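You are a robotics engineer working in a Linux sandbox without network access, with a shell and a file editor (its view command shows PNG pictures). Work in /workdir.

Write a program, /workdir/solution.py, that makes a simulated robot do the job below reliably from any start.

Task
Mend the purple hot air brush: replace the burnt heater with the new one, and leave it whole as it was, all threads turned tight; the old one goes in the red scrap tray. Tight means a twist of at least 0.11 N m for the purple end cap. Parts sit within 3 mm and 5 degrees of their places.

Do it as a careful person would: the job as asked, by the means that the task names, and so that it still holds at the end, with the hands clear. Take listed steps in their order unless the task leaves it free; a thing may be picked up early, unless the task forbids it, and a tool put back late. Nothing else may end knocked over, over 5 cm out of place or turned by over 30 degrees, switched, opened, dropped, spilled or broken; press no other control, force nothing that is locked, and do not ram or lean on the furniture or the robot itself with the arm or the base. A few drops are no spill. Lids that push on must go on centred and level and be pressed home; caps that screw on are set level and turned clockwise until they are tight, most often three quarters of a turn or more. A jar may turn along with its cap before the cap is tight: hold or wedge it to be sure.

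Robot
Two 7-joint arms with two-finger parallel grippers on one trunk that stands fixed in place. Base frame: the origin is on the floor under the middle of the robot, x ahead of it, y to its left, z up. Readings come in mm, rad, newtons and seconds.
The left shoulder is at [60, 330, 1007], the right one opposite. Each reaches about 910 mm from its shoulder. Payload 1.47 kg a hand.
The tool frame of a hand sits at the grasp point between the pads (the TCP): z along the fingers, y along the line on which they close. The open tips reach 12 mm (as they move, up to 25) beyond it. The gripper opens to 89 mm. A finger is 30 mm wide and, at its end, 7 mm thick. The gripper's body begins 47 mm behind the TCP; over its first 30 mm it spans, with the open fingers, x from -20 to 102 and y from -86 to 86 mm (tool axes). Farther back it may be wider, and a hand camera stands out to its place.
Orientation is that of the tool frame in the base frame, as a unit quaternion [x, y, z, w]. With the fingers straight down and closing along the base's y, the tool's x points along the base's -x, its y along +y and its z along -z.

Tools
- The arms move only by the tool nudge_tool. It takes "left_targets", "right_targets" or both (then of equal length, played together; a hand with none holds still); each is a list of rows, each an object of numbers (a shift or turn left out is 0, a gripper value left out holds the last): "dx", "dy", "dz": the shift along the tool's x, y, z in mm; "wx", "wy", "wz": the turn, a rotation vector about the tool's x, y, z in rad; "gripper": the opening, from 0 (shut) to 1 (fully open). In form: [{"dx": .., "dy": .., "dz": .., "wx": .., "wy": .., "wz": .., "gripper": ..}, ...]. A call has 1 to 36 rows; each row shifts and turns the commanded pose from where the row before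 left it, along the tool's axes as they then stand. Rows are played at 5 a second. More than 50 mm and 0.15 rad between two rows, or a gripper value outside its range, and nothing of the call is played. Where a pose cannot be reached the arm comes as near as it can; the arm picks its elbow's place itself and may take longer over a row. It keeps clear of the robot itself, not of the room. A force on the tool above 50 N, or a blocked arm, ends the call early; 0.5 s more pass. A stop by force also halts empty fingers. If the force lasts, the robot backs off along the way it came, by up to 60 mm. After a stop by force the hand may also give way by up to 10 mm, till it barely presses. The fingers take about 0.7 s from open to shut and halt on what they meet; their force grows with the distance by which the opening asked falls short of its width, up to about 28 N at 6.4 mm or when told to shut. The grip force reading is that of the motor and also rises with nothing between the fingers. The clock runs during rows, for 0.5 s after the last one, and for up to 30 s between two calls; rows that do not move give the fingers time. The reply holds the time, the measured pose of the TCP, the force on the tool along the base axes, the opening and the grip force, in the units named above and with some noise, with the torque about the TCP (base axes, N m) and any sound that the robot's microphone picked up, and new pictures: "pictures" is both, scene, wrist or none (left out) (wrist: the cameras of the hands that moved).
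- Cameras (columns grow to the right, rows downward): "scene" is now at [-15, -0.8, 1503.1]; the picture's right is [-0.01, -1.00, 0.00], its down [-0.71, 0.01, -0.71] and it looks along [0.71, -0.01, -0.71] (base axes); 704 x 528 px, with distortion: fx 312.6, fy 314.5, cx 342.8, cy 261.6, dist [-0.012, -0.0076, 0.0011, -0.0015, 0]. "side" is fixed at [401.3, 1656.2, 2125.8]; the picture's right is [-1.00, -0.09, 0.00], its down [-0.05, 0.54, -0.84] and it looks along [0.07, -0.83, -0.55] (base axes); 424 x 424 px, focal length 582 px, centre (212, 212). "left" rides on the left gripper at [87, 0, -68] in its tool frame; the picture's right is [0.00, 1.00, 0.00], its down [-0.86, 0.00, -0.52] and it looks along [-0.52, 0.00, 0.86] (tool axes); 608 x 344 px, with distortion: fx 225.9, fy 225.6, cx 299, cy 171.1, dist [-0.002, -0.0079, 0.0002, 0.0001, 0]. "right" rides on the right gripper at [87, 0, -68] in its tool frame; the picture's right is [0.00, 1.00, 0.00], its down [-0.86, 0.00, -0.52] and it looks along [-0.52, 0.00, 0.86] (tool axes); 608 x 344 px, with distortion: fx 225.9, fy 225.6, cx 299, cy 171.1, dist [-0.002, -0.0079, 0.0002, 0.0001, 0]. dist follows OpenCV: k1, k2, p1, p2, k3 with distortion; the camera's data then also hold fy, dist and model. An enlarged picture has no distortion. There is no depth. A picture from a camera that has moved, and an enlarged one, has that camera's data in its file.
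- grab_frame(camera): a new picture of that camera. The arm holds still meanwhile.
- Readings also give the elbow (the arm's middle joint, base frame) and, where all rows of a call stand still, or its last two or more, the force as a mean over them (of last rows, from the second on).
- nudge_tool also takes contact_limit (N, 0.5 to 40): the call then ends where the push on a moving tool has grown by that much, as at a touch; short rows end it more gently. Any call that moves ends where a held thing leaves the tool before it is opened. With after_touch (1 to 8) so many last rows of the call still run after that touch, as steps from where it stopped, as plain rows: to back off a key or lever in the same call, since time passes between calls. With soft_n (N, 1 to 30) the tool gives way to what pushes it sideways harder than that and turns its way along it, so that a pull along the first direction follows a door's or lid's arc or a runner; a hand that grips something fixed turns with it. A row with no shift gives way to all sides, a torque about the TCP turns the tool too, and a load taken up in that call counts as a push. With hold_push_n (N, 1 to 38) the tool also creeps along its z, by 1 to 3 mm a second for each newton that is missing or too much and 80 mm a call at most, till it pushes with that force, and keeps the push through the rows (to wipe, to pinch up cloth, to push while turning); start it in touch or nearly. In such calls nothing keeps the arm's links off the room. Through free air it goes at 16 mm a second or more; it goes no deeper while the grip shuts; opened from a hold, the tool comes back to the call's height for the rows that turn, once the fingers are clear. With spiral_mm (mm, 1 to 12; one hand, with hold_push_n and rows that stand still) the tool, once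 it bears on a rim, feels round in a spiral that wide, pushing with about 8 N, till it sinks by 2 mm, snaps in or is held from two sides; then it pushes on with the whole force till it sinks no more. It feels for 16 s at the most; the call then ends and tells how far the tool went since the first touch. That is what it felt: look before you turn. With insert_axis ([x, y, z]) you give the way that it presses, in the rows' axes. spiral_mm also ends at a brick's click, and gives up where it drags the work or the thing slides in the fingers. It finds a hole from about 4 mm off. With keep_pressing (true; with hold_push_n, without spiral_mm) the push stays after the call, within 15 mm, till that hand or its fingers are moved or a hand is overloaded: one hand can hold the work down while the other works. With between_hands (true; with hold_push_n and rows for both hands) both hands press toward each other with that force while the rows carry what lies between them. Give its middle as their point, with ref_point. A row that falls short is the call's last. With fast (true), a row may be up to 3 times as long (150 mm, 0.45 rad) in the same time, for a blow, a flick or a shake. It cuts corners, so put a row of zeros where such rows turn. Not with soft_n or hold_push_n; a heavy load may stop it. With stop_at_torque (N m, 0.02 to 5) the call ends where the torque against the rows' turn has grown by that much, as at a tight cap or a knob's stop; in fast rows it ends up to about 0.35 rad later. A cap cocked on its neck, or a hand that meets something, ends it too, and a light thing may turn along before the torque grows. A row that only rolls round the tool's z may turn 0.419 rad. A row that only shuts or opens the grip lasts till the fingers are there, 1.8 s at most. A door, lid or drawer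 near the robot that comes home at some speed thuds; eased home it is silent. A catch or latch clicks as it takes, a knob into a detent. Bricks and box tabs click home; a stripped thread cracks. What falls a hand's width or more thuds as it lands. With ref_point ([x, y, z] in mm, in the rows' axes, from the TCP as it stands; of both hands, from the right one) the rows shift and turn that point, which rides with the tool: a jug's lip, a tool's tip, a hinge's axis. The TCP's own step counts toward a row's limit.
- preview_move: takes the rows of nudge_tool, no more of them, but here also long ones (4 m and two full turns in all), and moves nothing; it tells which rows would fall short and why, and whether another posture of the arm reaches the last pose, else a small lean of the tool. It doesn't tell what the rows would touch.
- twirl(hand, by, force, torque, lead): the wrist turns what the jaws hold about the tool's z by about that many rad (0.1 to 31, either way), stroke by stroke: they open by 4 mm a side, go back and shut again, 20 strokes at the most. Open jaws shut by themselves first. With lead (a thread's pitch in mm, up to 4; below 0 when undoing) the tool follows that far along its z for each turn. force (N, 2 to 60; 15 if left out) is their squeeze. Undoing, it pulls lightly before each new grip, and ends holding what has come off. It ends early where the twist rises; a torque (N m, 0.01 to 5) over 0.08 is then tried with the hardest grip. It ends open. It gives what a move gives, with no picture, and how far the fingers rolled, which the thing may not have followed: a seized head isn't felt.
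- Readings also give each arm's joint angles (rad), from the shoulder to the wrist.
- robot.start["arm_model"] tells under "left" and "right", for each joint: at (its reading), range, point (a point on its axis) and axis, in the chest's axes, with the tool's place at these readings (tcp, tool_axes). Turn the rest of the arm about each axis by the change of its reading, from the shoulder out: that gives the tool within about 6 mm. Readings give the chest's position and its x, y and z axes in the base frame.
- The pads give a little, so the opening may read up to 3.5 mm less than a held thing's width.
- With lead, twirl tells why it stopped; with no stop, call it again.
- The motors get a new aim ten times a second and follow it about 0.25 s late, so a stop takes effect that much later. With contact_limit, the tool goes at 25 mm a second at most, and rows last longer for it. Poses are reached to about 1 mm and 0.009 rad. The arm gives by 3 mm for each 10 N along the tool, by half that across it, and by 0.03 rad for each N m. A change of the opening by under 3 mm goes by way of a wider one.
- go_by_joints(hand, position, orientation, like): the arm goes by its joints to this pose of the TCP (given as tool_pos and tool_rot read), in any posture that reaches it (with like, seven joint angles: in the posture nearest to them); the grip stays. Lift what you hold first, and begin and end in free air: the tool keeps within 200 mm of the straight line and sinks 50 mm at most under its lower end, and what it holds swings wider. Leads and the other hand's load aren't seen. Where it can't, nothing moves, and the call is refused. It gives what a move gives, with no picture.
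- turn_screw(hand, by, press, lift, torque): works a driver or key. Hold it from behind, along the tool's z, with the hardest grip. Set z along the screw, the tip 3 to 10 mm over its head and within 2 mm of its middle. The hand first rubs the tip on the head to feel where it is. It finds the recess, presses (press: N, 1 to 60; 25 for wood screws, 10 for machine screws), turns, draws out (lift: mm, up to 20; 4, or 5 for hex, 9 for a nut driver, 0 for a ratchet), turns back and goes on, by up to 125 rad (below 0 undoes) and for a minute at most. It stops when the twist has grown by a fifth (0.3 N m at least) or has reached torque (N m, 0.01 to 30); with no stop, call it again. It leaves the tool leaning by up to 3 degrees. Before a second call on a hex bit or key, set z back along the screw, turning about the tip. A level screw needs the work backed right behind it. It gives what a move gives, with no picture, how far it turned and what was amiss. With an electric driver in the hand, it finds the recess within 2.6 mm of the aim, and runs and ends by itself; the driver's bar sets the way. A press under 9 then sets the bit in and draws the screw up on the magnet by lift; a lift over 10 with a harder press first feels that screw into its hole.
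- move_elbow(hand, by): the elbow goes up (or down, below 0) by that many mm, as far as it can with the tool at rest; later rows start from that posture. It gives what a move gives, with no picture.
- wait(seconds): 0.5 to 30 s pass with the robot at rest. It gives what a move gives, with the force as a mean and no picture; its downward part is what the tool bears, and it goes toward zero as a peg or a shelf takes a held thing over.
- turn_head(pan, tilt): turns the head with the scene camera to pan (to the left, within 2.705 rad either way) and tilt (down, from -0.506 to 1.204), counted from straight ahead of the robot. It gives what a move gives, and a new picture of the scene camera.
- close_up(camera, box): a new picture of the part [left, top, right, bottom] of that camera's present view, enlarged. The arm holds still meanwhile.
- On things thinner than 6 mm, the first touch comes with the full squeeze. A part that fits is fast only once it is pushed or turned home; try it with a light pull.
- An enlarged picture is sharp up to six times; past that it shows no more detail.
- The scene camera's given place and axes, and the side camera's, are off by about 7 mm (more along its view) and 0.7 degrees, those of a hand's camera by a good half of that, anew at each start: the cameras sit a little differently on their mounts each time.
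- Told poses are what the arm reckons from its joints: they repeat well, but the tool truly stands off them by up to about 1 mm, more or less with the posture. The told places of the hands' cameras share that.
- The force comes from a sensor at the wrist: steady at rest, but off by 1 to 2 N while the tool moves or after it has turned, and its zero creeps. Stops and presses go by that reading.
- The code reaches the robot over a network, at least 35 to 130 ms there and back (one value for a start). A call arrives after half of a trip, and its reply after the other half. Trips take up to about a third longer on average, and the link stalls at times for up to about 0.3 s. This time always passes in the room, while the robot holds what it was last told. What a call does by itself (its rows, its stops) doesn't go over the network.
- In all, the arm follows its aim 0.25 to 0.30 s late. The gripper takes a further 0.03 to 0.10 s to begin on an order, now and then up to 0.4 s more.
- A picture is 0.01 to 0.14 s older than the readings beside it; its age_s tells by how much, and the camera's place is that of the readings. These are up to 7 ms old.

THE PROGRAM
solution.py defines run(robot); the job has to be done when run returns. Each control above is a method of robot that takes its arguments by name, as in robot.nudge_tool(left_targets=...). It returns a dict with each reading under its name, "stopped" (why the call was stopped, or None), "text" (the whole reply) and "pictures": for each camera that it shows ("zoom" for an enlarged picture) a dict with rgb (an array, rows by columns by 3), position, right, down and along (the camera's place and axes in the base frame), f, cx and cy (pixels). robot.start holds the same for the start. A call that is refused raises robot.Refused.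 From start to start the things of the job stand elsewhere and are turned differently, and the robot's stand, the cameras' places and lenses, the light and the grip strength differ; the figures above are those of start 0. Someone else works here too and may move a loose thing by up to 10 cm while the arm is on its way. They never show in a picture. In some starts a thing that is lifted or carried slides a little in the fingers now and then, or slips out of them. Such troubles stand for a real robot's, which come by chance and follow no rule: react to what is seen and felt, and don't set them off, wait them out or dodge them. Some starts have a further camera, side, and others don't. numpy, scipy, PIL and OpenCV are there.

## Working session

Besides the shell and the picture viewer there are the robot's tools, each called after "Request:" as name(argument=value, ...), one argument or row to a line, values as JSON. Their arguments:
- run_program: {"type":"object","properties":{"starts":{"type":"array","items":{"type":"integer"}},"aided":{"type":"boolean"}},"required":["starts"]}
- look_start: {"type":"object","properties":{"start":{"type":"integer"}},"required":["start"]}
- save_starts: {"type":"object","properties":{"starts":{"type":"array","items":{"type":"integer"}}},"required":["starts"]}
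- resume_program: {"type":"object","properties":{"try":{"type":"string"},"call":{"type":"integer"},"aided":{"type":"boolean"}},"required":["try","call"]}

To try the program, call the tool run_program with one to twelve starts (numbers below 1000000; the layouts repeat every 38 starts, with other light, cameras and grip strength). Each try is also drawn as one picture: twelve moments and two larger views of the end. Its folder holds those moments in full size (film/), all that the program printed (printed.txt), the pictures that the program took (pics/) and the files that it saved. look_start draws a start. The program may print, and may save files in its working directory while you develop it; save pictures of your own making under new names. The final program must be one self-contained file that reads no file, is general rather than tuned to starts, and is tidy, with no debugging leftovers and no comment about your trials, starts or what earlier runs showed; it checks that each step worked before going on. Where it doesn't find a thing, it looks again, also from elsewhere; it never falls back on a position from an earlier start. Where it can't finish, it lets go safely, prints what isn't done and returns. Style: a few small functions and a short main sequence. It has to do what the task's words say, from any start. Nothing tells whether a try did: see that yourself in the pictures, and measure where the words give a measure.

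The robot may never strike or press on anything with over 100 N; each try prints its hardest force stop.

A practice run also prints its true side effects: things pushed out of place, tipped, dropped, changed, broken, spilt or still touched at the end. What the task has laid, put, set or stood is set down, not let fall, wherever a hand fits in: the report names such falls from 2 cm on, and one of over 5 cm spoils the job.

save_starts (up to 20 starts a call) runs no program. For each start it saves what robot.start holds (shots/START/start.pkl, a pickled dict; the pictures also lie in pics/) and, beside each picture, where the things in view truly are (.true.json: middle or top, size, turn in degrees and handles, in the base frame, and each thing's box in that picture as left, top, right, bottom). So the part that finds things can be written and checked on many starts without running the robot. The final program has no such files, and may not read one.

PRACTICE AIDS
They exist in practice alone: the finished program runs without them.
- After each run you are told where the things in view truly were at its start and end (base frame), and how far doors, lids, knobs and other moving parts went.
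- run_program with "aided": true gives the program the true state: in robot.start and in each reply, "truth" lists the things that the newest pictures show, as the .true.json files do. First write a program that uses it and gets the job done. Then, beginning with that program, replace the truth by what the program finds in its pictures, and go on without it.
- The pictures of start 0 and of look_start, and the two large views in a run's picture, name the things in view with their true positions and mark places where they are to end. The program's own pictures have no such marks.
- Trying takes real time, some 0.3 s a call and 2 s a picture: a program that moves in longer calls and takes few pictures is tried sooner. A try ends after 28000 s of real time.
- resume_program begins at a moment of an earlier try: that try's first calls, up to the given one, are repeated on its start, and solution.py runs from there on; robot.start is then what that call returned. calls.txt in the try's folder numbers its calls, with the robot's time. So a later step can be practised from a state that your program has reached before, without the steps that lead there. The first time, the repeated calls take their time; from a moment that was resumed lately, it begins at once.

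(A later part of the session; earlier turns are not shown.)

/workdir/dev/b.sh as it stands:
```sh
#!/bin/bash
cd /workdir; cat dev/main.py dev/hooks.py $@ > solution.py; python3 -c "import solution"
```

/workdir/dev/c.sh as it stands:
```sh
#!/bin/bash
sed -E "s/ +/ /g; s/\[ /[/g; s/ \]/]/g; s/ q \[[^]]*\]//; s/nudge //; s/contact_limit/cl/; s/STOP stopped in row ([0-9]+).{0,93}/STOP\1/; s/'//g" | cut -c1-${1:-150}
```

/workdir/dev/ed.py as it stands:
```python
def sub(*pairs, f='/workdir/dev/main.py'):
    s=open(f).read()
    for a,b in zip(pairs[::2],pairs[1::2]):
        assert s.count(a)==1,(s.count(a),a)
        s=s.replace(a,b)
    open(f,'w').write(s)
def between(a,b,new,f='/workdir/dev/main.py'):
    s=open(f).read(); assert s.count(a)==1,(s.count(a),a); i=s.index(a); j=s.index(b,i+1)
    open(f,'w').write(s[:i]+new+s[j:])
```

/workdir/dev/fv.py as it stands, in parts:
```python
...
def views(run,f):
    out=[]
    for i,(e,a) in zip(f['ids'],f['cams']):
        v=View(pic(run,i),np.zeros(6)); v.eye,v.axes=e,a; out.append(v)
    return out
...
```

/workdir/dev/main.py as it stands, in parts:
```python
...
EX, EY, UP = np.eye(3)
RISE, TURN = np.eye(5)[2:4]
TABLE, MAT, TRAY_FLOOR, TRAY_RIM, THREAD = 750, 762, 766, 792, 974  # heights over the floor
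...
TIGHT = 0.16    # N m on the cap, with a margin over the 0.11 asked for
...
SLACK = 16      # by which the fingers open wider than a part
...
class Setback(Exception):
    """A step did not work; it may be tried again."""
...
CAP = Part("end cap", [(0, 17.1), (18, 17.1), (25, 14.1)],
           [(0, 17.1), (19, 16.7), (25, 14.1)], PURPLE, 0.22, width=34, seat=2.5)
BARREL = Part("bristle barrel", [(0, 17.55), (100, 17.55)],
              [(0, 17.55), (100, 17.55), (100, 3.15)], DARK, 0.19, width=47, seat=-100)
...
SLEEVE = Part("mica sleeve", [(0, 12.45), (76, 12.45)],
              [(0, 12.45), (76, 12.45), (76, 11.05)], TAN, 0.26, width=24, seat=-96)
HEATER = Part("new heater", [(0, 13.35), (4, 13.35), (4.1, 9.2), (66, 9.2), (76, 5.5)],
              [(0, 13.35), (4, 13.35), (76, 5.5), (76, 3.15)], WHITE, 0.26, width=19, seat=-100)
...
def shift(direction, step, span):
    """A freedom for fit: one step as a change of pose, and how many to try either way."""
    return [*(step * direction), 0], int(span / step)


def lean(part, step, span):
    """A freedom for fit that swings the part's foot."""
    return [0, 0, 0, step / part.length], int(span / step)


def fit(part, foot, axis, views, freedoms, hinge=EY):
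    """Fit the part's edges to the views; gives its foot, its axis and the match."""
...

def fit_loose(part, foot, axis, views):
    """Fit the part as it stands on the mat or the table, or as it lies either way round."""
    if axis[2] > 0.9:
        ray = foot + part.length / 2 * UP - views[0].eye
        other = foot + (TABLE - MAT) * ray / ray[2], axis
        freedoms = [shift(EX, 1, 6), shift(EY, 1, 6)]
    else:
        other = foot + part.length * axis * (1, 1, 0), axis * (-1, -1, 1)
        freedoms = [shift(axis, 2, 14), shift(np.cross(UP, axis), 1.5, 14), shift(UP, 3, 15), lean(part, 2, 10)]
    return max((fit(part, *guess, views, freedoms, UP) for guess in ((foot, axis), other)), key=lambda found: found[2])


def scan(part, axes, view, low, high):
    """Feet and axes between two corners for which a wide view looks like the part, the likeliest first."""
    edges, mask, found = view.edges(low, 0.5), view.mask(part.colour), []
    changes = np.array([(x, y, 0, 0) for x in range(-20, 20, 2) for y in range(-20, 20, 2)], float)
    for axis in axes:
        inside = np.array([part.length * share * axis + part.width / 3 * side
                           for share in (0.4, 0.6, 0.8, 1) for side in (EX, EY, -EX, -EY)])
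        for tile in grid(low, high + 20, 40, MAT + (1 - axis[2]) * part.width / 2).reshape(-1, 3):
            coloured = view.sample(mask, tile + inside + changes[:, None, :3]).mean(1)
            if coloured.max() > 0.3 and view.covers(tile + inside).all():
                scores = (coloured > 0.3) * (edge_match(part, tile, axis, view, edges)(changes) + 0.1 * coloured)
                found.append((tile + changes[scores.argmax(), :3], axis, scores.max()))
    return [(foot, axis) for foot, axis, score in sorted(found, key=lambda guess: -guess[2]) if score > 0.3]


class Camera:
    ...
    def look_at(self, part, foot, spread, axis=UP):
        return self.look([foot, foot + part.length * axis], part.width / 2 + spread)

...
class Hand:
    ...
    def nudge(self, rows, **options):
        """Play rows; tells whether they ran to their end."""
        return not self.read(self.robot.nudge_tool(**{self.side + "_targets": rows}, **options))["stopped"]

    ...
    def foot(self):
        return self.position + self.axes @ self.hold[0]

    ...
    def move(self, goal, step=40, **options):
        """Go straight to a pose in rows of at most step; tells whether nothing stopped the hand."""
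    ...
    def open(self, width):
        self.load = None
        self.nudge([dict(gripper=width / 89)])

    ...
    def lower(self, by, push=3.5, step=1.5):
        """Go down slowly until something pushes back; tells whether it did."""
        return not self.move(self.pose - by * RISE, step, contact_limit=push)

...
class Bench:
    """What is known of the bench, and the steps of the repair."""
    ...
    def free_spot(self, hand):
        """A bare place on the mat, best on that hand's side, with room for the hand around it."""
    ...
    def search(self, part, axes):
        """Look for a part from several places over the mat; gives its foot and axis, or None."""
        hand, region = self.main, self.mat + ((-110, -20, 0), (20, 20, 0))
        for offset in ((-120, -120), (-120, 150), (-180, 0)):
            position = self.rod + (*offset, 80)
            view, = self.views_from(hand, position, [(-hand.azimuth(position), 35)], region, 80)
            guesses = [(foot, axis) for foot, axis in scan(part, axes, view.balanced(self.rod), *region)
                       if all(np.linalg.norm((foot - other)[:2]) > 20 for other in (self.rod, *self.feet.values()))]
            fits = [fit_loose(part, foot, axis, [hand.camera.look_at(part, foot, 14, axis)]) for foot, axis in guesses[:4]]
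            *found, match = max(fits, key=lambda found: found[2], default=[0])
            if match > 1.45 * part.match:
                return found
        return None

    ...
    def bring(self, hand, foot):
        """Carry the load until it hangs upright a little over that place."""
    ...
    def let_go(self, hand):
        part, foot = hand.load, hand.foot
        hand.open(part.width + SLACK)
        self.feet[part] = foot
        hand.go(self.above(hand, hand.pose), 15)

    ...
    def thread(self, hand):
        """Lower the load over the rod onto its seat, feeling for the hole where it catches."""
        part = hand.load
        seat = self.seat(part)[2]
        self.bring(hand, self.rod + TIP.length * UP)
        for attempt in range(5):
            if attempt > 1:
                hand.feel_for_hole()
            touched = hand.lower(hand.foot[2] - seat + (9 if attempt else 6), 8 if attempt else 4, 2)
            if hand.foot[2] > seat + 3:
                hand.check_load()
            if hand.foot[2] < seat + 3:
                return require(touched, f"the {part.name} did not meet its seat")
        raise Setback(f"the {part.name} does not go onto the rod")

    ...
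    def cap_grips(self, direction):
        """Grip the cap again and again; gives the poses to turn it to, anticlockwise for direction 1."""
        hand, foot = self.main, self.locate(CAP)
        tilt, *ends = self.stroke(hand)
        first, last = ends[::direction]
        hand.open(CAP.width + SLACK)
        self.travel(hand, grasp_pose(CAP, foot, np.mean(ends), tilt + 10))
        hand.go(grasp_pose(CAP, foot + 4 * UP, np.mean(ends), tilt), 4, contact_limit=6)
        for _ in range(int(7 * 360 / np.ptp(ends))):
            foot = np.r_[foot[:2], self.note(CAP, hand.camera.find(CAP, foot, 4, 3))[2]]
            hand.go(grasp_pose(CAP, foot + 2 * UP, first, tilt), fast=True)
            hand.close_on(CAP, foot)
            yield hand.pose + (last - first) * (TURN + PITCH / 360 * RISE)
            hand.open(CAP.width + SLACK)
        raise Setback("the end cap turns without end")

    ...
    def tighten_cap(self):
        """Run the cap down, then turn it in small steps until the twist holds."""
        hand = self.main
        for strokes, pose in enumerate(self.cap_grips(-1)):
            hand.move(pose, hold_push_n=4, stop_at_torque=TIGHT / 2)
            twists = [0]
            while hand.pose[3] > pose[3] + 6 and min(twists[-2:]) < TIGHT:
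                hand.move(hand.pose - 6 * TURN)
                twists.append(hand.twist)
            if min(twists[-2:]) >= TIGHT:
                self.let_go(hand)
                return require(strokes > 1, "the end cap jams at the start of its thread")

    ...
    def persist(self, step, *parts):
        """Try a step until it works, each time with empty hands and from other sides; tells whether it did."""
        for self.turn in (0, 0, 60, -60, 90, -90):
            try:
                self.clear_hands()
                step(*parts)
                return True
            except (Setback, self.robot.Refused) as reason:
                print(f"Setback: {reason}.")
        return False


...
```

```bash
cd /workdir; for s in 114 118 127 129; do echo == $s; grep -B13 -A3 spiral runs/023_start$s/printed.txt | dev/c.sh 190; done
```

```text
== 114
 m[876.2] l n3 [570.2 90.9 1106.1 -25.2 20.] F [0. 0.3 -0.6] Tz -0.01 w 47.3 
 f155 bristle barrel l[142] k2 [570. 90.5 1009.4] d [0.6 -0.3 -0.] lean 0.0 s 0.42 err [0.2 -0.3 0.4] tilt 1 yaw -85.0
 f156 bristle barrel l[142] k4 [574.7 88.4 1010.] d [5.2 -2.4 0.6] lean 2.7 s 0.45 err [2.7 -1.4 1.] tilt 1 yaw -85.0
 m[877.3] l n1 [569. 90.8 1105.3 -25.3 20.] F [-0.2 0.2 -0.5] Tz 0.0 w 47.3 
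 m[878.7] l n4 {cl: 5} [569.2 90.8 1092. -25.3 19.9] F [-0.4 0.1 -0.6] Tz 0.0 w 47.3 
 m[886.5] l n36 {cl: 4} [567.8 90.6 1022.6 -25.3 20.] F [0.3 0.1 -1.] Tz -0.01 w 47.3 
 m[891.7] l n26 {cl: 4} [567.4 91. 981.7 -25.3 20.] F [0.3 -0.6 0.6] Tz 0.03 w 47.3 STOP23 
 f157 bristle barrel l[143] k2 [567.7 91.3 885.] d [0.4 0.4 -0.] lean 0.0 s 0.38 err [0.8 0.3 -0.] tilt 1 yaw -85.0
 f158 bristle barrel l[143] k4 [576.2 87.2 890.] d [8.9 -3.6 5.] lean 3.5 s 0.47 err [6.6 -2.5 4.9] tilt 1 yaw -85.0
 m[893.6] l n8 {cl: 8} [567.7 90.9 981.8 -25.3 20.] F [0.2 0.2 0.3] Tz -0.02 w 47.3 STOP5i 
 f159 bristle barrel l[144] k2 [568. 91. 885.1] d [0.3 0.3 -0.] lean 0.0 s 0.38 err [0.2 0. 0.1] tilt 1 yaw -85.0
 f160 bristle barrel l[144] k4 [576.2 87.3 887.8] d [8.5 -3.3 2.7] lean 4.4 s 0.45 err [4.9 -2. 2.7] tilt 1 yaw -85.0
 m[894.8] l n1 [567.3 91.7 983.2 -25.3 19.9] F [-0.2 0.2 -0.9] Tz -0.01 w 47.3 
 m[912.2] l n3 {hold_push_n: 8, spiral_mm: 5} [569.8 86.3 976.7 -25.3 20.8] F [5.7 4.7 4.5] Tz -0.05 w 47.3 [the left tool went since the first touch: [2.1, -4.7, -5.1]]
 m[913.0] l n1 [569.9 86.3 976.9 -25.6 20.3] F [1.4 2.3 3.2] Tz -0.02 w 47.3 
 m[914.6] l n5 {cl: 8} [570.1 86.1 976.7 -25.4 20.6] F [2.2 1.5 1.] Tz -0.02 w 47.3 STOP5i 
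 m[915.6] l n1 [569. 84.2 976.6 -25.3 20.3] F [0. 0.2 -0.3] Tz -0.01 w 62.7 
== 118
 m[1157.3] l n2 [624.2 143.3 1040.2 116.6 -0.4] F [0. 0.2 -0.8] Tz 0.0 w 34.3 
 m[1161.9] l n20 [622.2 141.1 1040. -18.4 -0.8] F [-0.1 0.4 -0.1] Tz 0.01 w 34.3 
 f220 end cap l[191] k2 [623.3 141.4 1010.] d [0.3 0.5 0.] lean 0.0 s 0.50 err [1.2 0.4 -0.5] tilt 1 yaw 163.0
 f221 end cap l[191] k4 [623.2 141.4 1009.7] d [0.2 0.4 -0.4] lean 1.6 s 0.54 err [0.8 0.5 -0.8] tilt 1 yaw 163.0
 m[1162.9] l n1 [622.4 141. 1040. -18.8 -1.3] F [0.2 0.2 -0.2] Tz 0.01 w 34.3 
 m[1164.3] l n4 {cl: 5} [621.9 141.5 1027.1 -18.8 -0.8] F [-0.1 0.4 -0.2] Tz 0.01 w 34.3 
 m[1166.4] l n11 {cl: 4} [621.5 141.4 1019.1 -18.8 -0.5] F [-0.5 -0.2 0.6] Tz -0.01 w 34.3 STOP8i 
 f222 end cap l[192] k2 [622.9 141.5 989.1] d [0.4 0.3 0.] lean 0.0 s 0.52 err [0.8 0.5 -0.4] tilt 1 yaw 162.0
 f223 end cap l[192] k4 [622.9 141.5 988.8] d [0.3 0.3 -0.3] lean 1.7 s 0.55 err [0.5 0.6 -0.7] tilt 1 yaw 162.0
 m[1168.2] l n8 {cl: 8} [622.2 141.1 1019.5 -18.8 -0.8] F [-0.1 0.3 0.8] Tz 0.01 w 34.3 STOP5i 
 f224 end cap l[193] k2 [623.5 141. 989.5] d [0.2 0.3 -0.] lean 0.0 s 0.51 err [1.4 0. 0.] tilt 1 yaw 162.0
 f225 end cap l[193] k4 [623.4 140.9 989.1] d [0.1 0.3 -0.4] lean 1.5 s 0.55 err [1.1 0.1 -0.4] tilt 1 yaw 162.0
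 m[1169.2] l n1 [621.3 141.3 1021.2 -18.8 -0.9] F [0.6 0.2 -1.] Tz 0.0 w 34.3 
 m[1173.9] l n3 {hold_push_n: 8, spiral_mm: 5} [623.7 142.7 1013.4 -18.8 -1.1] F [0.1 0.3 0.9] Tz 0.02 w 34.3 STOP3h [the left tool went since the first touch: [2.0, 1.7, -5.9]]
 m[1174.7] l n1 [623.7 142.8 1013.4 -18.8 -1.1] F [0.2 -0.2 0.1] Tz 0.0 w 34.3 
 m[1176.2] l n5 {cl: 8} [623.9 142.7 1013.4 -18.8 -1.1] F [0. -0.7 0.2] Tz -0.01 w 34.3 STOP5i 
 m[1177.2] l n1 [623.9 142.7 1013.4 -18.8 -1.1] F [0. -0.4 -0.6] Tz 0.0 w 49.9 
== 127
 m[836.4] l n1 [669.3 84.2 1107.2 -22.1 19.9] F [-0.1 0.3 0.] Tz -0.01 w 48.4 
 f162 bristle barrel l[142] k2 [669.8 83.4 1011.4] d [0.1 -0.9 -0.] lean 0.0 s 0.35 err [-0.2 -1.7 0.4] tilt 0 yaw -90.0
 f163 bristle barrel l[142] k4 [671.9 82.6 1013.8] d [2.2 -1.7 2.4] lean 0.2 s 0.33 err [1.8 -2.5 2.8] tilt 0 yaw -90.0
 m[837.5] l n1 [668.3 83.8 1106.6 -22.3 19.9] F [0. -0.4 -0.4] Tz 0.03 w 48.4 
 m[838.8] l n4 {cl: 5} [668.9 83.6 1093.1 -22.3 19.9] F [-0.6 0.3 -0.6] Tz 0.0 w 48.4 
 m[846.6] l n36 {cl: 4} [668.8 84. 1020.6 -22.1 20.] F [0.4 -0.1 -0.3] Tz 0.0 w 48.4 
 m[851.6] l n25 {cl: 4} [668.9 84.2 981.9 -22.1 20.1] F [0.7 0.8 0.2] Tz -0.01 w 48.4 STOP22 
 f164 bristle barrel l[143] k2 [669.5 82.7 886.1] d [-0.3 -0.9 0.] lean 0.0 s 0.38 err [0.5 -1.2 0.1] tilt 0 yaw -90.0
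 f165 bristle barrel l[143] k4 [682.6 78.4 892.3] d [12.8 -5.2 6.2] lean 6.3 s 0.40 err [8.4 -3.4 6.] tilt 0 yaw -90.0
 m[853.6] l n7 {cl: 8} [668.8 84.2 981.8 -22.1 20.6] F [0.1 1.1 0.7] Tz -0.02 w 48.4 STOP6i 
 f166 bristle barrel l[144] k2 [670.3 82.7 886.] d [-0.2 -0.7 0.] lean 0.0 s 0.35 err [0.9 -1.1 0.] tilt 1 yaw -90.0
 f167 bristle barrel l[144] k4 [682.2 78.5 891.8] d [11.7 -4.8 5.8] lean 5.3 s 0.38 err [8.5 -3.5 5.6] tilt 1 yaw -90.0
 m[854.6] l n1 [668.5 84.1 982.8 -22.2 19.8] F [0.1 1.8 -1.4] Tz 0.01 w 48.4 
 m[864.9] l n3 {hold_push_n: 8, spiral_mm: 5} [669.5 83.9 974.7 -22.4 21.] F [0.1 1.2 0.2] Tz -0.01 w 47.2 STOP3h [the left tool went since the first touch: [0.6, 0.1, -6.9]]
 m[865.6] l n1 [669.9 84.6 974.8 -22.6 20.8] F [0.4 2.3 0.3] Tz 0.0 w 47.2 
 m[867.0] l n4 {cl: 8} [670.4 84.1 975. -22.6 21.] F [-1. 2.9 6.] Tz 0.01 w 47.2 
Setback: the bristle barrel did not meet its seat.
== 129
 m[1178.5] l n20 [672.3 139.3 1040.8 -17.1 -0.6] F [-1.2 -0.2 -4.7] Tz 0.0 w 33.8 
 f200 end cap l[181] k2 [671.7 139.8 1009.7] d [-0.5 0.4 -0.] lean 0.0 s 0.52 err [-1.3 0.8 -0.8] tilt 0 yaw 156.0
 f201 end cap l[181] k4 [672.3 139.5 1009.8] d [0.1 0.2 0.1] lean 1.4 s 0.55 err [-1. 0.6 -0.7] tilt 0 yaw 156.0
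 m[1179.5] l n1 [671.3 139.3 1040.7 -17.5 -0.6] F [-1.1 0.1 -5.1] Tz 0.0 w 33.8 
 m[1180.2] l n1 [671.4 139.3 1040.9 -17.5 -0.6] F [-1.1 0. -5.2] Tz 0.0 w 33.8 
 m[1181.8] l n5 {cl: 5} [671.4 138.3 1023.3 -17.5 -0.6] F [0. 0.1 -0.1] Tz 0.0 w 33.8 
 m[1183.5] l n9 {cl: 4} [671.7 138.5 1019.8 -17.5 -0.6] F [0. 0. 0.4] Tz 0.0 w 33.8 STOP6i 
 f202 end cap l[182] k2 [670.9 139. 988.7] d [-0.1 0.3 -0.] lean 0.0 s 0.50 err [-1.1 0. -0.8] tilt 0 yaw 155.0
 f203 end cap l[182] k4 [672.2 138.6 989.4] d [1.2 -0.1 0.7] lean 1.6 s 0.57 err [-0.2 -0.3 -0.1] tilt 0 yaw 155.0
 m[1185.3] l n8 {cl: 8} [671.7 138.3 1019.8 -17.5 -0.2] F [-0.2 0.2 0.8] Tz 0.0 w 33.8 STOP5i 
 f204 end cap l[183] k2 [671. 138.5 988.6] d [-0. 0. -0.] lean 0.0 s 0.49 err [-2.1 0.6 -0.9] tilt 1 yaw 155.0
 f205 end cap l[183] k4 [672.3 138.1 989.5] d [1.3 -0.4 0.9] lean 1.6 s 0.57 err [-1.2 0.3 0.] tilt 1 yaw 155.0
 m[1186.2] l n1 [671.7 138.4 1021.2 -17.5 -0.7] F [0.1 0.3 -0.2] Tz 0.0 w 33.8 
 m[1192.5] l n3 {hold_push_n: 8, spiral_mm: 5} [672.2 143.4 1014. -17.3 -0.4] F [0. -0.5 0.6] Tz 0.01 w 33.8 STOP3h [the left tool went since the first touch: [0.1, 5.4, -5.9]]
 m[1193.3] l n1 [672.3 143.1 1014. -17.3 -0.5] F [0.1 -0.6 -0.1] Tz 0.0 w 33.8 
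 m[1194.9] l n5 {cl: 8} [672.3 142. 1013.9 -17.2 -0.] F [0.1 -1.6 0.1] Tz 0.01 w 33.8 STOP5i 
 m[1195.9] l n1 [672.7 143.9 1013.6 -17.2 -0.4] F [0. -0.2 0.] Tz 0.0 w 50.0 
```

```bash
cd /workdir; cat > dev/e6.py <<'EOF'
import sys; sys.path.insert(0,'/workdir/dev')
from ed import *
sub('''hand.lower(hand.foot[2] - seat + (9 if attempt else 6), 8 if attempt else 4, 2)''',
    '''hand.lower(hand.foot[2] - seat + (14 if attempt else 7), 8 if attempt else 4, 2)''',
'''            if min(twists[-2:]) >= TIGHT:
                self.let_go(hand)
                return require''','''            hand.open(CAP.width + SLACK)
            if twists[-1] - hand.twist > TIGHT:
                return require''',
'''(0, 0, 60, -60, 90, -90)''','''(0, 0, 0, 60, -60, 0, 90, -90)''')
EOF
python3 dev/e6.py
cat > dev/x4.py <<'EOF'

DONE = set()
_thread = Bench.thread
def thread(s, hand):
    part = hand.load
    if part in (HEATER, SLEEVE, BARREL) and part not in DONE:
        DONE.add(part)
        rng = np.random.default_rng(int(s.rod[0] * 1000 + part.length))
        spot = s.free_spot(hand)
        s.bring(hand, spot + 10 * UP)
        pose = hand.pose; pose[4] += 27 * rng.choice([-1, 1]); pose[3] += rng.uniform(-50, 50)
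        hand.move(pose); hand.nudge([dict(gripper=1)]); hand.load = None
        hand.move(hand.pose + 100 * RISE)
        raise Setback('X')
    _thread(s, hand)
Bench.thread = thread
_stroke = Bench.stroke
def stroke(s):
    rod = s.rod; s.rod = rod + (25, 0, 0)
    try: out = _stroke(s)
    finally: s.rod = rod
    print(' r stroke', out); return out
Bench.stroke = stroke
EOF
dev/b.sh dev/x4.py
```

```text
(no output)
```

Request:
run_program(
  starts=[152,153,154,155,157,159,161,163,164,165,167,168],
  aided=true,
)

```text
start 152: the program ran to its end; ended at 73 s after 47 calls; force stops 0; side effects: none; picture: runs/024_start152/film.png
truly, at the start (base frame, mm): bristle barrel middle [570.0, 90.0, 924.0], turned -90.0 degrees; new heater middle [644.0, 48.0, 800.0], turned 112.0 degrees; purple end cap middle [570.0, 90.0, 987.0], turned -90.0 degrees; scrap top [675.0, -130.0, 766.0], turned -90.0 degrees
truly, at the end (base frame, mm): bristle barrel middle [570.0, 90.0, 924.0], turned -90.0 degrees; new heater middle [644.0, 48.0, 800.0], turned 112.0 degrees; purple end cap middle [570.0, 90.0, 987.0], turned -90.0 degrees; scrap top [675.0, -130.0, 766.0], turned -90.0 degrees

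start 153: the program ran to its end; ended at 65 s after 46 calls; force stops 0; side effects: none; picture: runs/024_start153/film.png
truly, at the start (base frame, mm): bristle barrel middle [620.0, 140.0, 924.0], turned -90.0 degrees; new heater middle [557.0, 11.0, 800.0], turned 168.0 degrees; purple end cap middle [620.0, 140.0, 987.0], turned -90.0 degrees; scrap top [725.0, -80.0, 766.0], turned -90.0 degrees
truly, at the end (base frame, mm): bristle barrel middle [620.0, 140.0, 924.0], turned -90.0 degrees; new heater middle [557.0, 11.0, 800.0], turned 168.0 degrees; purple end cap middle [620.0, 140.0, 987.0], turned -90.0 degrees; scrap top [725.0, -80.0, 766.0], turned -90.0 degrees; brush leaflet middle [665.0, -446.0, 883.0], turned -71.0 degrees

start 154: the program ran to its end; ended at 67 s after 49 calls; force stops 0; side effects: none; picture: runs/024_start154/film.png
truly, at the start (base frame, mm): bristle barrel middle [620.0, 90.0, 924.0], turned -90.0 degrees; new heater middle [570.0, 8.0, 800.0], turned -144.0 degrees; purple end cap middle [620.0, 90.0, 987.0], turned -90.0 degrees; scrap top [671.0, -98.0, 766.0], turned -7.0 degrees
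truly, at the end (base frame, mm): bristle barrel middle [620.0, 90.0, 924.0], turned -90.0 degrees; new heater middle [570.0, 8.0, 800.0], turned -144.0 degrees; purple end cap middle [620.0, 90.0, 987.0], turned -90.0 degrees; scrap top [671.0, -98.0, 766.0], turned -7.0 degrees; brush leaflet middle [655.0, -496.0, 883.0], turned -85.0 degrees

start 155: the program ran to its end; ended at 70 s after 48 calls; force stops 0; side effects: none; picture: runs/024_start155/film.png
truly, at the start (base frame, mm): bristle barrel middle [620.0, 40.0, 924.0], turned -90.0 degrees; new heater middle [604.0, -32.0, 800.0], turned -106.0 degrees; purple end cap middle [620.0, 40.0, 987.0], turned -90.0 degrees; scrap top [725.0, -180.0, 766.0], turned -90.0 degrees; purple brush handle middle [619.0, 40.0, 872.0], turned -90.0 degrees
truly, at the end (base frame, mm): bristle barrel middle [620.0, 40.0, 924.0], turned -90.0 degrees; new heater middle [604.0, -32.0, 800.0], turned -106.0 degrees; purple end cap middle [620.0, 40.0, 987.0], turned -90.0 degrees; scrap top [725.0, -180.0, 766.0], turned -90.0 degrees

start 157: the program ran to its end; ended at 74 s after 55 calls; force stops 0; side effects: none; picture: runs/024_start157/film.png
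truly, at the start (base frame, mm): bristle barrel middle [570.0, 140.0, 924.0], turned -90.0 degrees; new heater middle [619.0, 209.0, 800.0], turned -84.0 degrees; purple end cap middle [570.0, 140.0, 987.0], turned -90.0 degrees; scrap top [602.0, -42.0, 766.0], turned -155.0 degrees
truly, at the end (base frame, mm): bristle barrel middle [570.0, 140.0, 924.0], turned -90.0 degrees; new heater middle [619.0, 209.0, 800.0], turned -84.0 degrees; purple end cap middle [570.0, 140.0, 987.0], turned -90.0 degrees; scrap top [602.0, -42.0, 766.0], turned -155.0 degrees; brush leaflet middle [618.0, -410.0, 883.0], turned -75.0 degrees

start 159: the program ran to its end; ended at 69 s after 47 calls; force stops 0; side effects: none; picture: runs/024_start159/film.png
truly, at the start (base frame, mm): bristle barrel middle [570.0, 90.0, 924.0], turned -90.0 degrees; new heater middle [495.0, 146.0, 800.0], turned 102.0 degrees; purple end cap middle [570.0, 90.0, 987.0], turned -90.0 degrees; scrap top [624.0, -101.0, 766.0], turned 92.0 degrees; purple brush handle middle [569.0, 90.0, 872.0], turned -90.0 degrees
truly, at the end (base frame, mm): bristle barrel middle [570.0, 90.0, 924.0], turned -90.0 degrees; new heater middle [495.0, 146.0, 800.0], turned 102.0 degrees; purple end cap middle [570.0, 90.0, 987.0], turned -90.0 degrees; scrap top [624.0, -101.0, 766.0], turned 92.0 degrees; brush leaflet middle [620.0, -468.0, 883.0], turned -76.0 degrees

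start 161: the program ran to its end; ended at 69 s after 48 calls; force stops 0; side effects: none; picture: runs/024_start161/film.png
truly, at the start (base frame, mm): bristle barrel middle [570.0, 140.0, 924.0], turned -90.0 degrees; new heater middle [579.0, -75.0, 800.0], turned -23.0 degrees; purple end cap middle [570.0, 140.0, 987.0], turned -90.0 degrees; scrap top [675.0, -80.0, 766.0], turned -90.0 degrees; purple brush handle middle [569.0, 140.0, 872.0], turned -90.0 degrees
truly, at the end (base frame, mm): bristle barrel middle [570.0, 140.0, 924.0], turned -90.0 degrees; new heater middle [579.0, -75.0, 800.0], turned -23.0 degrees; purple end cap middle [570.0, 140.0, 987.0], turned -90.0 degrees; scrap top [675.0, -80.0, 766.0], turned -90.0 degrees; brush leaflet middle [656.0, -392.0, 883.0], turned -92.0 degrees

start 163: the program ran to its end; ended at 65 s after 48 calls; force stops 0; side effects: none; picture: runs/024_start163/film.png
truly, at the start (base frame, mm): bristle barrel middle [670.0, 190.0, 924.0], turned -90.0 degrees; new heater middle [667.0, 258.0, 800.0], turned -45.0 degrees; purple end cap middle [670.0, 190.0, 987.0], turned -90.0 degrees; scrap top [775.0, -30.0, 766.0], turned -90.0 degrees
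truly, at the end (base frame, mm): bristle barrel middle [670.0, 190.0, 924.0], turned -90.0 degrees; new heater middle [667.0, 258.0, 800.0], turned -45.0 degrees; purple end cap middle [670.0, 190.0, 987.0], turned -90.0 degrees; scrap top [775.0, -30.0, 766.0], turned -90.0 degrees

start 164: the program ran to its end; ended at 70 s after 48 calls; force stops 0; side effects: none; picture: runs/024_start164/film.png
truly, at the start (base frame, mm): bristle barrel middle [620.0, 190.0, 924.0], turned -90.0 degrees; new heater middle [546.0, -1.0, 800.0], turned 136.0 degrees; purple end cap middle [620.0, 190.0, 987.0], turned -90.0 degrees; scrap top [665.0, 10.0, 766.0], turned -140.0 degrees
truly, at the end (base frame, mm): bristle barrel middle [620.0, 190.0, 924.0], turned -90.0 degrees; new heater middle [546.0, -1.0, 800.0], turned 136.0 degrees; purple end cap middle [620.0, 190.0, 987.0], turned -90.0 degrees; scrap top [665.0, 10.0, 766.0], turned -140.0 degrees

start 165: the program ran to its end; ended at 68 s after 48 calls; force stops 0; side effects: none; picture: runs/024_start165/film.png
truly, at the start (base frame, mm): bristle barrel middle [670.0, 90.0, 924.0], turned -90.0 degrees; new heater middle [717.0, 37.0, 800.0], turned -121.0 degrees; purple end cap middle [670.0, 90.0, 987.0], turned -90.0 degrees; scrap top [687.0, -125.0, 766.0], turned 131.0 degrees
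truly, at the end (base frame, mm): bristle barrel middle [670.0, 90.0, 924.0], turned -90.0 degrees; new heater middle [717.0, 37.0, 800.0], turned -121.0 degrees; purple end cap middle [670.0, 90.0, 987.0], turned -90.0 degrees; scrap top [687.0, -125.0, 766.0], turned 131.0 degrees

start 167: the program ran to its end; ended at 72 s after 48 calls; force stops 0; side effects: none; picture: runs/024_start167/film.png
truly, at the start (base frame, mm): bristle barrel middle [670.0, 140.0, 924.0], turned -90.0 degrees; new heater middle [597.0, 107.0, 800.0], turned 95.0 degrees; purple end cap middle [670.0, 140.0, 987.0], turned -90.0 degrees; scrap top [726.0, -54.0, 766.0], turned 159.0 degrees
truly, at the end (base frame, mm): bristle barrel middle [670.0, 140.0, 924.0], turned -90.0 degrees; new heater middle [597.0, 107.0, 800.0], turned 95.0 degrees; purple end cap middle [670.0, 140.0, 987.0], turned -90.0 degrees; scrap top [726.0, -54.0, 766.0], turned 159.0 degrees

start 168: the program ran to its end; ended at 75 s after 55 calls; force stops 0; side effects: none; picture: runs/024_start168/film.png
truly, at the start (base frame, mm): bristle barrel middle [520.0, 90.0, 924.0], turned -90.0 degrees; new heater middle [544.0, 157.0, 800.0], turned 63.0 degrees; purple end cap middle [520.0, 90.0, 987.0], turned -90.0 degrees; scrap top [601.0, -35.0, 766.0], turned 151.0 degrees; purple brush handle middle [519.0, 90.0, 872.0], turned -90.0 degrees
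truly, at the end (base frame, mm): bristle barrel middle [520.0, 90.0, 924.0], turned -90.0 degrees; new heater middle [544.0, 157.0, 800.0], turned 63.0 degrees; purple end cap middle [520.0, 90.0, 987.0], turned -90.0 degrees; scrap top [601.0, -35.0, 766.0], turned 151.0 degrees; brush leaflet middle [576.0, -510.0, 883.0], turned -97.0 degrees
```

```bash
cd /workdir; grep -A30 CRASH runs/024_start152/printed.txt | tail -6 | cut -c1-200; sed -i 's/def stroke(s):/def stroke(s, hand):/; s/_stroke(s)/_stroke(s, hand)/' dev/x4.py; dev/b.sh dev/x4.py; grep -h "new heater" runs/024_start15[2-7]/printed.txt | dev/c.sh | head -30
```

```text
  File "solution.py", line 818, in cap_grips
    tilt, *ends = self.stroke(hand)
                  ~~~~~~~~~~~^^^^^^
TypeError: stroke() takes 1 positional argument but 2 were given

END 72.4 cpu 6                                                                                                                                                                                          
S[59.8] search [new heater]
 f11 new heater l[15] k2 [644. 46. 762.] d [-0.4 -1. 0.] lean 0.0 s 0.69 err [-0. -2. 0.] tilt 0 yaw 112.0
 f12 new heater l[15] k2 [650.1 49. 750.] d [0.1 -0.7 0.] lean 0.0 s 0.50 err [6.1 1. -12.] tilt 0 yaw 112.0
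S[53.9] search [new heater]
 f11 new heater l[15] k2 [557.4 9.7 762.] d [-0.5 0.1 0.] lean 0.0 s 0.67 err [0.4 -1.3 0.] tilt 0 yaw 168.0
 f12 new heater l[15] k2 [558.1 9.7 750.] d [-0.6 0.2 0.] lean 0.0 s 0.59 err [1.1 -1.3 -12.] tilt 0 yaw 168.0
 f13 new heater l[16] k2 [557.3 9.8 762.] d [1.4 4.1 0.] lean 0.0 s 0.68 err [0.3 -1.2 0.] tilt 0 yaw 168.0
 f14 new heater l[16] k2 [558. 9.7 750.] d [1.4 4.3 0.] lean 0.0 s 0.60 err [1. -1.3 -12.] tilt 0 yaw 168.0
S[55.3] search [new heater]
 f11 new heater l[15] k2 [570.1 6.8 762.] d [0.8 -0.9 0.] lean 0.0 s 0.67 err [0.1 -1.2 0.] tilt 0 yaw -144.0
 f12 new heater l[15] k2 [571.3 8.4 750.] d [0.7 -0.8 0.] lean 0.0 s 0.56 err [1.3 0.4 -12.] tilt 0 yaw -144.0
 f13 new heater l[16] k2 [451.6 -222.6 762.] d [-1.7 -2.4 0.] lean 0.0 s 0.11 err [-118.4 -230.6 0.] tilt 0 yaw -144.0
 f14 new heater l[16] k2 [449.9 -227.7 750.] d [-0.9 -1.3 0.] lean 0.0 s 0.12 err [-120.1 -235.7 -12.] tilt 0 yaw -144.0
 f15 new heater l[17] k2 [424.9 -82.6 762.] d [1.6 1.7 0.] lean 0.0 s 0.09 err [-145.1 -90.6 0.] tilt 0 yaw -144.0
 f16 new heater l[17] k2 [421.9 -80.3 750.] d [2.2 5.6 0.] lean 0.0 s 0.09 err [-148.1 -88.3 -12.] tilt 0 yaw -144.0
 f17 new heater l[18] k2 [570.1 6.8 762.] d [4.7 -0.9 0.] lean 0.0 s 0.66 err [0.1 -1.2 0.] tilt 0 yaw -144.0
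 f18 new heater l[18] k2 [571.3 8.3 750.] d [4.8 -0.8 0.] lean 0.0 s 0.55 err [1.3 0.3 -12.] tilt 0 yaw -144.0
S[55.9] search [new heater]
 f11 new heater l[15] k2 [604.2 -32.2 762.] d [0.5 0. 0.] lean 0.0 s 0.66 err [0.2 -0.2 0.] tilt 0 yaw -106.0
 f12 new heater l[15] k2 [606.7 -30.5 750.] d [0.6 0. 0.] lean 0.0 s 0.52 err [2.7 1.5 -12.] tilt 0 yaw -106.0
 f13 new heater l[16] k2 [604.2 -32.1 762.] d [2.6 0.1 0.] lean 0.0 s 0.67 err [0.2 -0.1 0.] tilt 0 yaw -106.0
 f14 new heater l[16] k2 [606.8 -30.4 750.] d [2.7 0.1 0.] lean 0.0 s 0.53 err [2.8 1.6 -12.] tilt 0 yaw -106.0
S[59.3] search [new heater]
 f11 new heater l[15] k2 [404.7 228.1 762.] d [0.8 2.5 0.] lean 0.0 s 0.09 err [-214.3 19.1 0.] tilt 0 yaw -84.0
 f12 new heater l[15] k2 [402.1 234. 750.] d [0.7 1.5 0.] lean 0.0 s 0.11 err [-216.9 25. -12.] tilt 0 yaw -84.0
 f13 new heater l[16] k2 [401.8 56.8 762.] d [-0.1 1.2 0.] lean 0.0 s 0.11 err [-217.2 -152.2 0.] tilt 0 yaw -84.0
 f14 new heater l[16] k2 [399.8 57.2 750.] d [0.5 0.4 0.] lean 0.0 s 0.12 err [-219.2 -151.8 -12.] tilt 0 yaw -84.0
 f15 new heater l[17] k2 [417.2 -179.7 762.] d [3.3 0.7 0.] lean 0.0 s 0.10 err [-201.8 -388.7 0.] tilt 0 yaw -84.0
 f16 new heater l[17] k2 [415.3 -184.3 750.] d [3.6 2.8 0.] lean 0.0 s 0.09 err [-203.7 -393.3 -12.] tilt 0 yaw -84.0
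 f17 new heater l[19] k2 [619.7 209.1 762.] d [-0.2 -0.5 0.] lean 0.0 s 0.64 err [0.7 0.1 0.] tilt 0 yaw -84.0
```

```bash
cd /workdir; cat > dev/e7.py <<'EOF'
import sys; sys.path.insert(0,'/workdir/dev')
from ed import *
between('def fit_loose(','def scan(','''def fit_loose(part, foot, axis, views, mat):
    """Fit the part as it stands, on the mat or the table beside it, or as it lies either way round."""
    guesses, freedoms = [(foot, axis)], [shift(EX, 1, 6), shift(EY, 1, 6)]
    if axis[2] < 0.9:
        guesses.append((foot + part.length * axis * (1, 1, 0), axis * (-1, -1, 1)))
        freedoms = [shift(axis, 2, 14), shift(np.cross(UP, axis), 1.5, 14), shift(UP, 3, 15), lean(part, 2, 10)]
    elif (foot != foot.clip(*mat))[:2].any():
        ray = foot + part.length / 2 * UP - views[0].eye
        guesses.append((foot + (TABLE - MAT) * ray / ray[2], axis))
    return max((fit(part, *guess, views, freedoms, UP) for guess in guesses), key=lambda found: found[2])


''')
sub('''            fits = [fit_loose(part, foot, axis, [hand.camera.look_at(part, foot, 14, axis)]) for foot, axis in guesses[:4]]
''','''            fits = [fit_loose(part, foot, axis, [hand.camera.look_at(part, foot, 14, axis)], self.mat)
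                    for foot, axis in guesses[:4]]
''','fit_loose(part, foot, axis, views)\n        require','fit_loose(part, foot, axis, views, self.mat)\n        require')
EOF
python3 dev/e7.py; dev/b.sh dev/x4.py
```

```text
(no output)
```

Request:
run_program(
  starts=[152,153,154,155,157,159,161,163,164,165,167,168],
  aided=true,
)

```text
start 152: the program ran to its end; ended at 780 s after 434 calls; force stops 0; side effects: none; picture: runs/025_start152/film.png
truly, at the start (base frame, mm): bristle barrel middle [570.0, 90.0, 924.0], turned -90.0 degrees; new heater middle [644.0, 48.0, 800.0], turned 112.0 degrees; purple end cap middle [570.0, 90.0, 987.0], turned -90.0 degrees; scrap top [675.0, -130.0, 766.0], turned -90.0 degrees
truly, at the end (base frame, mm): mica sleeve middle [516.0, 187.0, 800.0], turned 165.0 degrees; air diffuser middle [706.0, 169.0, 769.0], turned -128.0 degrees; bristle barrel middle [596.0, 266.0, 812.0], turned -90.0 degrees; new heater middle [569.0, 90.0, 918.0], turned 123.0 degrees; purple end cap middle [523.0, 317.0, 774.0], turned 43.0 degrees; burnt heater middle [681.0, -138.0, 804.0], turned 175.0 degrees; scrap top [675.0, -130.0, 766.0], turned -90.0 degrees

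start 153: the program ran to its end; ended at 416 s after 234 calls; force stops 0; side effects: none; picture: runs/025_start153/film.png
truly, at the start (base frame, mm): bristle barrel middle [620.0, 140.0, 924.0], turned -90.0 degrees; new heater middle [557.0, 11.0, 800.0], turned 168.0 degrees; purple end cap middle [620.0, 140.0, 987.0], turned -90.0 degrees; scrap top [725.0, -80.0, 766.0], turned -90.0 degrees
truly, at the end (base frame, mm): mica sleeve middle [702.0, 226.0, 800.0], turned -100.0 degrees; air diffuser middle [707.0, 373.0, 769.0], turned -55.0 degrees; bristle barrel middle [664.0, 299.0, 812.0], turned -90.0 degrees; new heater middle [776.0, 309.0, 773.0], turned 93.0 degrees; purple end cap middle [578.0, 332.0, 774.0], turned 45.0 degrees; burnt heater middle [726.0, -82.0, 804.0], turned 175.0 degrees; scrap top [725.0, -80.0, 766.0], turned -90.0 degrees; brush repair board middle [670.0, 140.0, 777.0], turned -90.0 degrees; purple brush handle middle [619.0, 140.0, 877.0], turned -90.0 degrees; wooden linen sorter middle [675.0, 635.0, 766.0], turned -90.0 degrees; red scrap tray middle [725.0, -80.0, 777.0], turned -90.0 degrees; brush leaflet middle [665.0, -446.0, 883.0], turned -71.0 degrees

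start 154: the program ran to its end; ended at 985 s after 600 calls; force stops 0; side effects: none; picture: runs/025_start154/film.png
truly, at the start (base frame, mm): bristle barrel middle [620.0, 90.0, 924.0], turned -90.0 degrees; new heater middle [570.0, 8.0, 800.0], turned -144.0 degrees; purple end cap middle [620.0, 90.0, 987.0], turned -90.0 degrees; scrap top [671.0, -98.0, 766.0], turned -7.0 degrees
truly, at the end (base frame, mm): mica sleeve middle [724.0, 496.0, 769.0], turned -116.0 degrees; air diffuser middle [757.0, 169.0, 769.0], turned -122.0 degrees; bristle barrel middle [649.0, 266.0, 812.0], turned -80.0 degrees; new heater middle [619.0, 90.0, 917.0], turned -98.0 degrees; purple end cap middle [579.0, 321.0, 774.0], turned 40.0 degrees; burnt heater middle [674.0, -97.0, 804.0], turned -160.0 degrees; scrap top [671.0, -98.0, 766.0], turned -7.0 degrees; red scrap tray middle [671.0, -98.0, 777.0], turned -7.0 degrees; purple brush handle middle [618.0, 90.0, 877.0], turned -90.0 degrees; brush leaflet middle [655.0, -496.0, 883.0], turned -85.0 degrees; brush repair board middle [670.0, 90.0, 777.0], turned -90.0 degrees

start 155: the program ran to its end; ended at 769 s after 441 calls; force stops 0; side effects: none; picture: runs/025_start155/film.png
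truly, at the start (base frame, mm): bristle barrel middle [620.0, 40.0, 924.0], turned -90.0 degrees; new heater middle [604.0, -32.0, 800.0], turned -106.0 degrees; purple end cap middle [620.0, 40.0, 987.0], turned -90.0 degrees; scrap top [725.0, -180.0, 766.0], turned -90.0 degrees; purple brush handle middle [619.0, 40.0, 872.0], turned -90.0 degrees
truly, at the end (base frame, mm): mica sleeve middle [571.0, 135.0, 800.0], turned 94.0 degrees; air diffuser middle [731.0, 116.0, 769.0], turned -100.0 degrees; bristle barrel middle [652.0, 215.0, 812.0], turned -89.0 degrees; new heater middle [620.0, 40.0, 918.0], turned 57.0 degrees; purple end cap middle [579.0, 272.0, 774.0], turned 45.0 degrees; burnt heater middle [724.0, -179.0, 804.0], turned -165.0 degrees; scrap top [725.0, -180.0, 766.0], turned -90.0 degrees; purple brush handle middle [619.0, 40.0, 877.0], turned -90.0 degrees

start 157: the program ran to its end; ended at 1032 s after 593 calls; force stops 0; side effects: none; picture: runs/025_start157/film.png
truly, at the start (base frame, mm): bristle barrel middle [570.0, 140.0, 924.0], turned -90.0 degrees; new heater middle [619.0, 209.0, 800.0], turned -84.0 degrees; purple end cap middle [570.0, 140.0, 987.0], turned -90.0 degrees; scrap top [602.0, -42.0, 766.0], turned -155.0 degrees
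truly, at the end (base frame, mm): mica sleeve middle [524.0, 237.0, 800.0], turned -90.0 degrees; air diffuser middle [599.0, 375.0, 769.0], turned -95.0 degrees; bristle barrel middle [616.0, 299.0, 812.0], turned -90.0 degrees; new heater middle [655.0, 358.0, 773.0], turned -62.0 degrees; purple end cap middle [533.0, 331.0, 774.0], turned 44.0 degrees; burnt heater middle [603.0, -42.0, 804.0], turned -180.0 degrees; scrap top [602.0, -42.0, 766.0], turned -155.0 degrees; brush leaflet middle [618.0, -410.0, 883.0], turned -75.0 degrees

start 159: the program ran to its end; ended at 1025 s after 578 calls; force stops 0; side effects: none; picture: runs/025_start159/film.png
truly, at the start (base frame, mm): bristle barrel middle [570.0, 90.0, 924.0], turned -90.0 degrees; new heater middle [495.0, 146.0, 800.0], turned 102.0 degrees; purple end cap middle [570.0, 90.0, 987.0], turned -90.0 degrees; scrap top [624.0, -101.0, 766.0], turned 92.0 degrees; purple brush handle middle [569.0, 90.0, 872.0], turned -90.0 degrees
truly, at the end (base frame, mm): mica sleeve middle [636.0, 184.0, 800.0], turned -98.0 degrees; air diffuser middle [712.0, 169.0, 769.0], turned -121.0 degrees; bristle barrel middle [608.0, 261.0, 812.0], turned -90.0 degrees; new heater middle [535.0, -20.0, 773.0], turned 2.0 degrees; purple end cap middle [532.0, 309.0, 774.0], turned 39.0 degrees; burnt heater middle [629.0, -104.0, 804.0], turned -174.0 degrees; scrap top [624.0, -104.0, 766.0], turned 93.0 degrees; brush leaflet middle [620.0, -468.0, 883.0], turned -76.0 degrees

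start 161: the program ran to its end; ended at 1643 s after 876 calls; force stops 0; side effects: none; picture: runs/025_start161/film.png
truly, at the start (base frame, mm): bristle barrel middle [570.0, 140.0, 924.0], turned -90.0 degrees; new heater middle [579.0, -75.0, 800.0], turned -23.0 degrees; purple end cap middle [570.0, 140.0, 987.0], turned -90.0 degrees; scrap top [675.0, -80.0, 766.0], turned -90.0 degrees; purple brush handle middle [569.0, 140.0, 872.0], turned -90.0 degrees
truly, at the end (base frame, mm): mica sleeve middle [565.0, 132.0, 923.0], turned 49.0 degrees; air diffuser middle [566.0, 132.0, 969.0], turned -94.0 degrees; bristle barrel middle [656.0, 370.0, 787.0], turned 42.0 degrees; new heater middle [565.0, 133.0, 919.0], turned -118.0 degrees; purple end cap middle [524.0, 325.0, 774.0], turned 46.0 degrees; burnt heater middle [668.0, -83.0, 804.0], turned 171.0 degrees; scrap top [669.0, -85.0, 766.0], turned -90.0 degrees; brush leaflet middle [656.0, -392.0, 883.0], turned -92.0 degrees

start 163: the program ran to its end; ended at 1154 s after 670 calls; force stops 0; side effects: none; picture: runs/025_start163/film.png
truly, at the start (base frame, mm): bristle barrel middle [670.0, 190.0, 924.0], turned -90.0 degrees; new heater middle [667.0, 258.0, 800.0], turned -45.0 degrees; purple end cap middle [670.0, 190.0, 987.0], turned -90.0 degrees; scrap top [775.0, -30.0, 766.0], turned -90.0 degrees
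truly, at the end (base frame, mm): mica sleeve middle [669.0, 189.0, 922.0], turned 161.0 degrees; air diffuser middle [669.0, 190.0, 968.0], turned -84.0 degrees; bristle barrel middle [741.0, 347.0, 787.0], turned -62.0 degrees; new heater middle [670.0, 190.0, 918.0], turned -120.0 degrees; purple end cap middle [627.0, 370.0, 774.0], turned 45.0 degrees; burnt heater middle [779.0, -29.0, 804.0], turned -166.0 degrees; scrap top [775.0, -30.0, 766.0], turned -90.0 degrees

start 164: the program ran to its end; ended at 871 s after 510 calls; force stops 0; side effects: none; picture: runs/025_start164/film.png
truly, at the start (base frame, mm): bristle barrel middle [620.0, 190.0, 924.0], turned -90.0 degrees; new heater middle [546.0, -1.0, 800.0], turned 136.0 degrees; purple end cap middle [620.0, 190.0, 987.0], turned -90.0 degrees; scrap top [665.0, 10.0, 766.0], turned -140.0 degrees
truly, at the end (base frame, mm): mica sleeve middle [742.0, 382.0, 800.0], turned -90.0 degrees; air diffuser middle [670.0, 330.0, 769.0], turned -106.0 degrees; bristle barrel middle [660.0, 417.0, 812.0], turned -90.0 degrees; new heater middle [753.0, 256.0, 773.0], turned 48.0 degrees; purple end cap middle [584.0, 370.0, 774.0], turned 45.0 degrees; burnt heater middle [670.0, 12.0, 804.0], turned -90.0 degrees; scrap top [665.0, 10.0, 766.0], turned -140.0 degrees

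start 165: the program ran to its end; ended at 1518 s after 872 calls; force stops 0; side effects: none; picture: runs/025_start165/film.png
truly, at the start (base frame, mm): bristle barrel middle [670.0, 90.0, 924.0], turned -90.0 degrees; new heater middle [717.0, 37.0, 800.0], turned -121.0 degrees; purple end cap middle [670.0, 90.0, 987.0], turned -90.0 degrees; scrap top [687.0, -125.0, 766.0], turned 131.0 degrees
truly, at the end (base frame, mm): mica sleeve middle [671.0, 89.0, 924.0], turned 87.0 degrees; air diffuser middle [670.0, 89.0, 969.0], turned -94.0 degrees; bristle barrel middle [696.0, 192.0, 787.0], turned -70.0 degrees; new heater middle [670.0, 89.0, 920.0], turned 115.0 degrees; purple end cap middle [624.0, 316.0, 774.0], turned -29.0 degrees; burnt heater middle [692.0, -128.0, 804.0], turned -155.0 degrees; scrap top [685.0, -127.0, 766.0], turned 131.0 degrees

start 167: the program ran to its end; ended at 875 s after 475 calls; force stops 0; side effects: none; picture: runs/025_start167/film.png
truly, at the start (base frame, mm): bristle barrel middle [670.0, 140.0, 924.0], turned -90.0 degrees; new heater middle [597.0, 107.0, 800.0], turned 95.0 degrees; purple end cap middle [670.0, 140.0, 987.0], turned -90.0 degrees; scrap top [726.0, -54.0, 766.0], turned 159.0 degrees
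truly, at the end (base frame, mm): mica sleeve middle [789.0, 332.0, 800.0], turned -90.0 degrees; air diffuser middle [713.0, 277.0, 769.0], turned -105.0 degrees; bristle barrel middle [705.0, 368.0, 812.0], turned -90.0 degrees; new heater middle [719.0, 505.0, 796.0], turned 90.0 degrees; purple end cap middle [623.0, 333.0, 774.0], turned 44.0 degrees; burnt heater middle [726.0, -54.0, 804.0], turned -160.0 degrees; scrap top [726.0, -54.0, 766.0], turned 159.0 degrees

start 168: the program ran to its end; ended at 715 s after 414 calls; force stops 0; side effects: none; picture: runs/025_start168/film.png
truly, at the start (base frame, mm): bristle barrel middle [520.0, 90.0, 924.0], turned -90.0 degrees; new heater middle [544.0, 157.0, 800.0], turned 63.0 degrees; purple end cap middle [520.0, 90.0, 987.0], turned -90.0 degrees; scrap top [601.0, -35.0, 766.0], turned 151.0 degrees; purple brush handle middle [519.0, 90.0, 872.0], turned -90.0 degrees
truly, at the end (base frame, mm): mica sleeve middle [581.0, 195.0, 800.0], turned 67.0 degrees; air diffuser middle [659.0, 173.0, 769.0], turned -120.0 degrees; bristle barrel middle [545.0, 267.0, 812.0], turned -89.0 degrees; new heater middle [520.0, 90.0, 917.0], turned 118.0 degrees; purple end cap middle [478.0, 322.0, 774.0], turned 43.0 degrees; burnt heater middle [601.0, -32.0, 804.0], turned -126.0 degrees; scrap top [601.0, -35.0, 766.0], turned 151.0 degrees; brush leaflet middle [576.0, -510.0, 883.0], turned -97.0 degrees
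```

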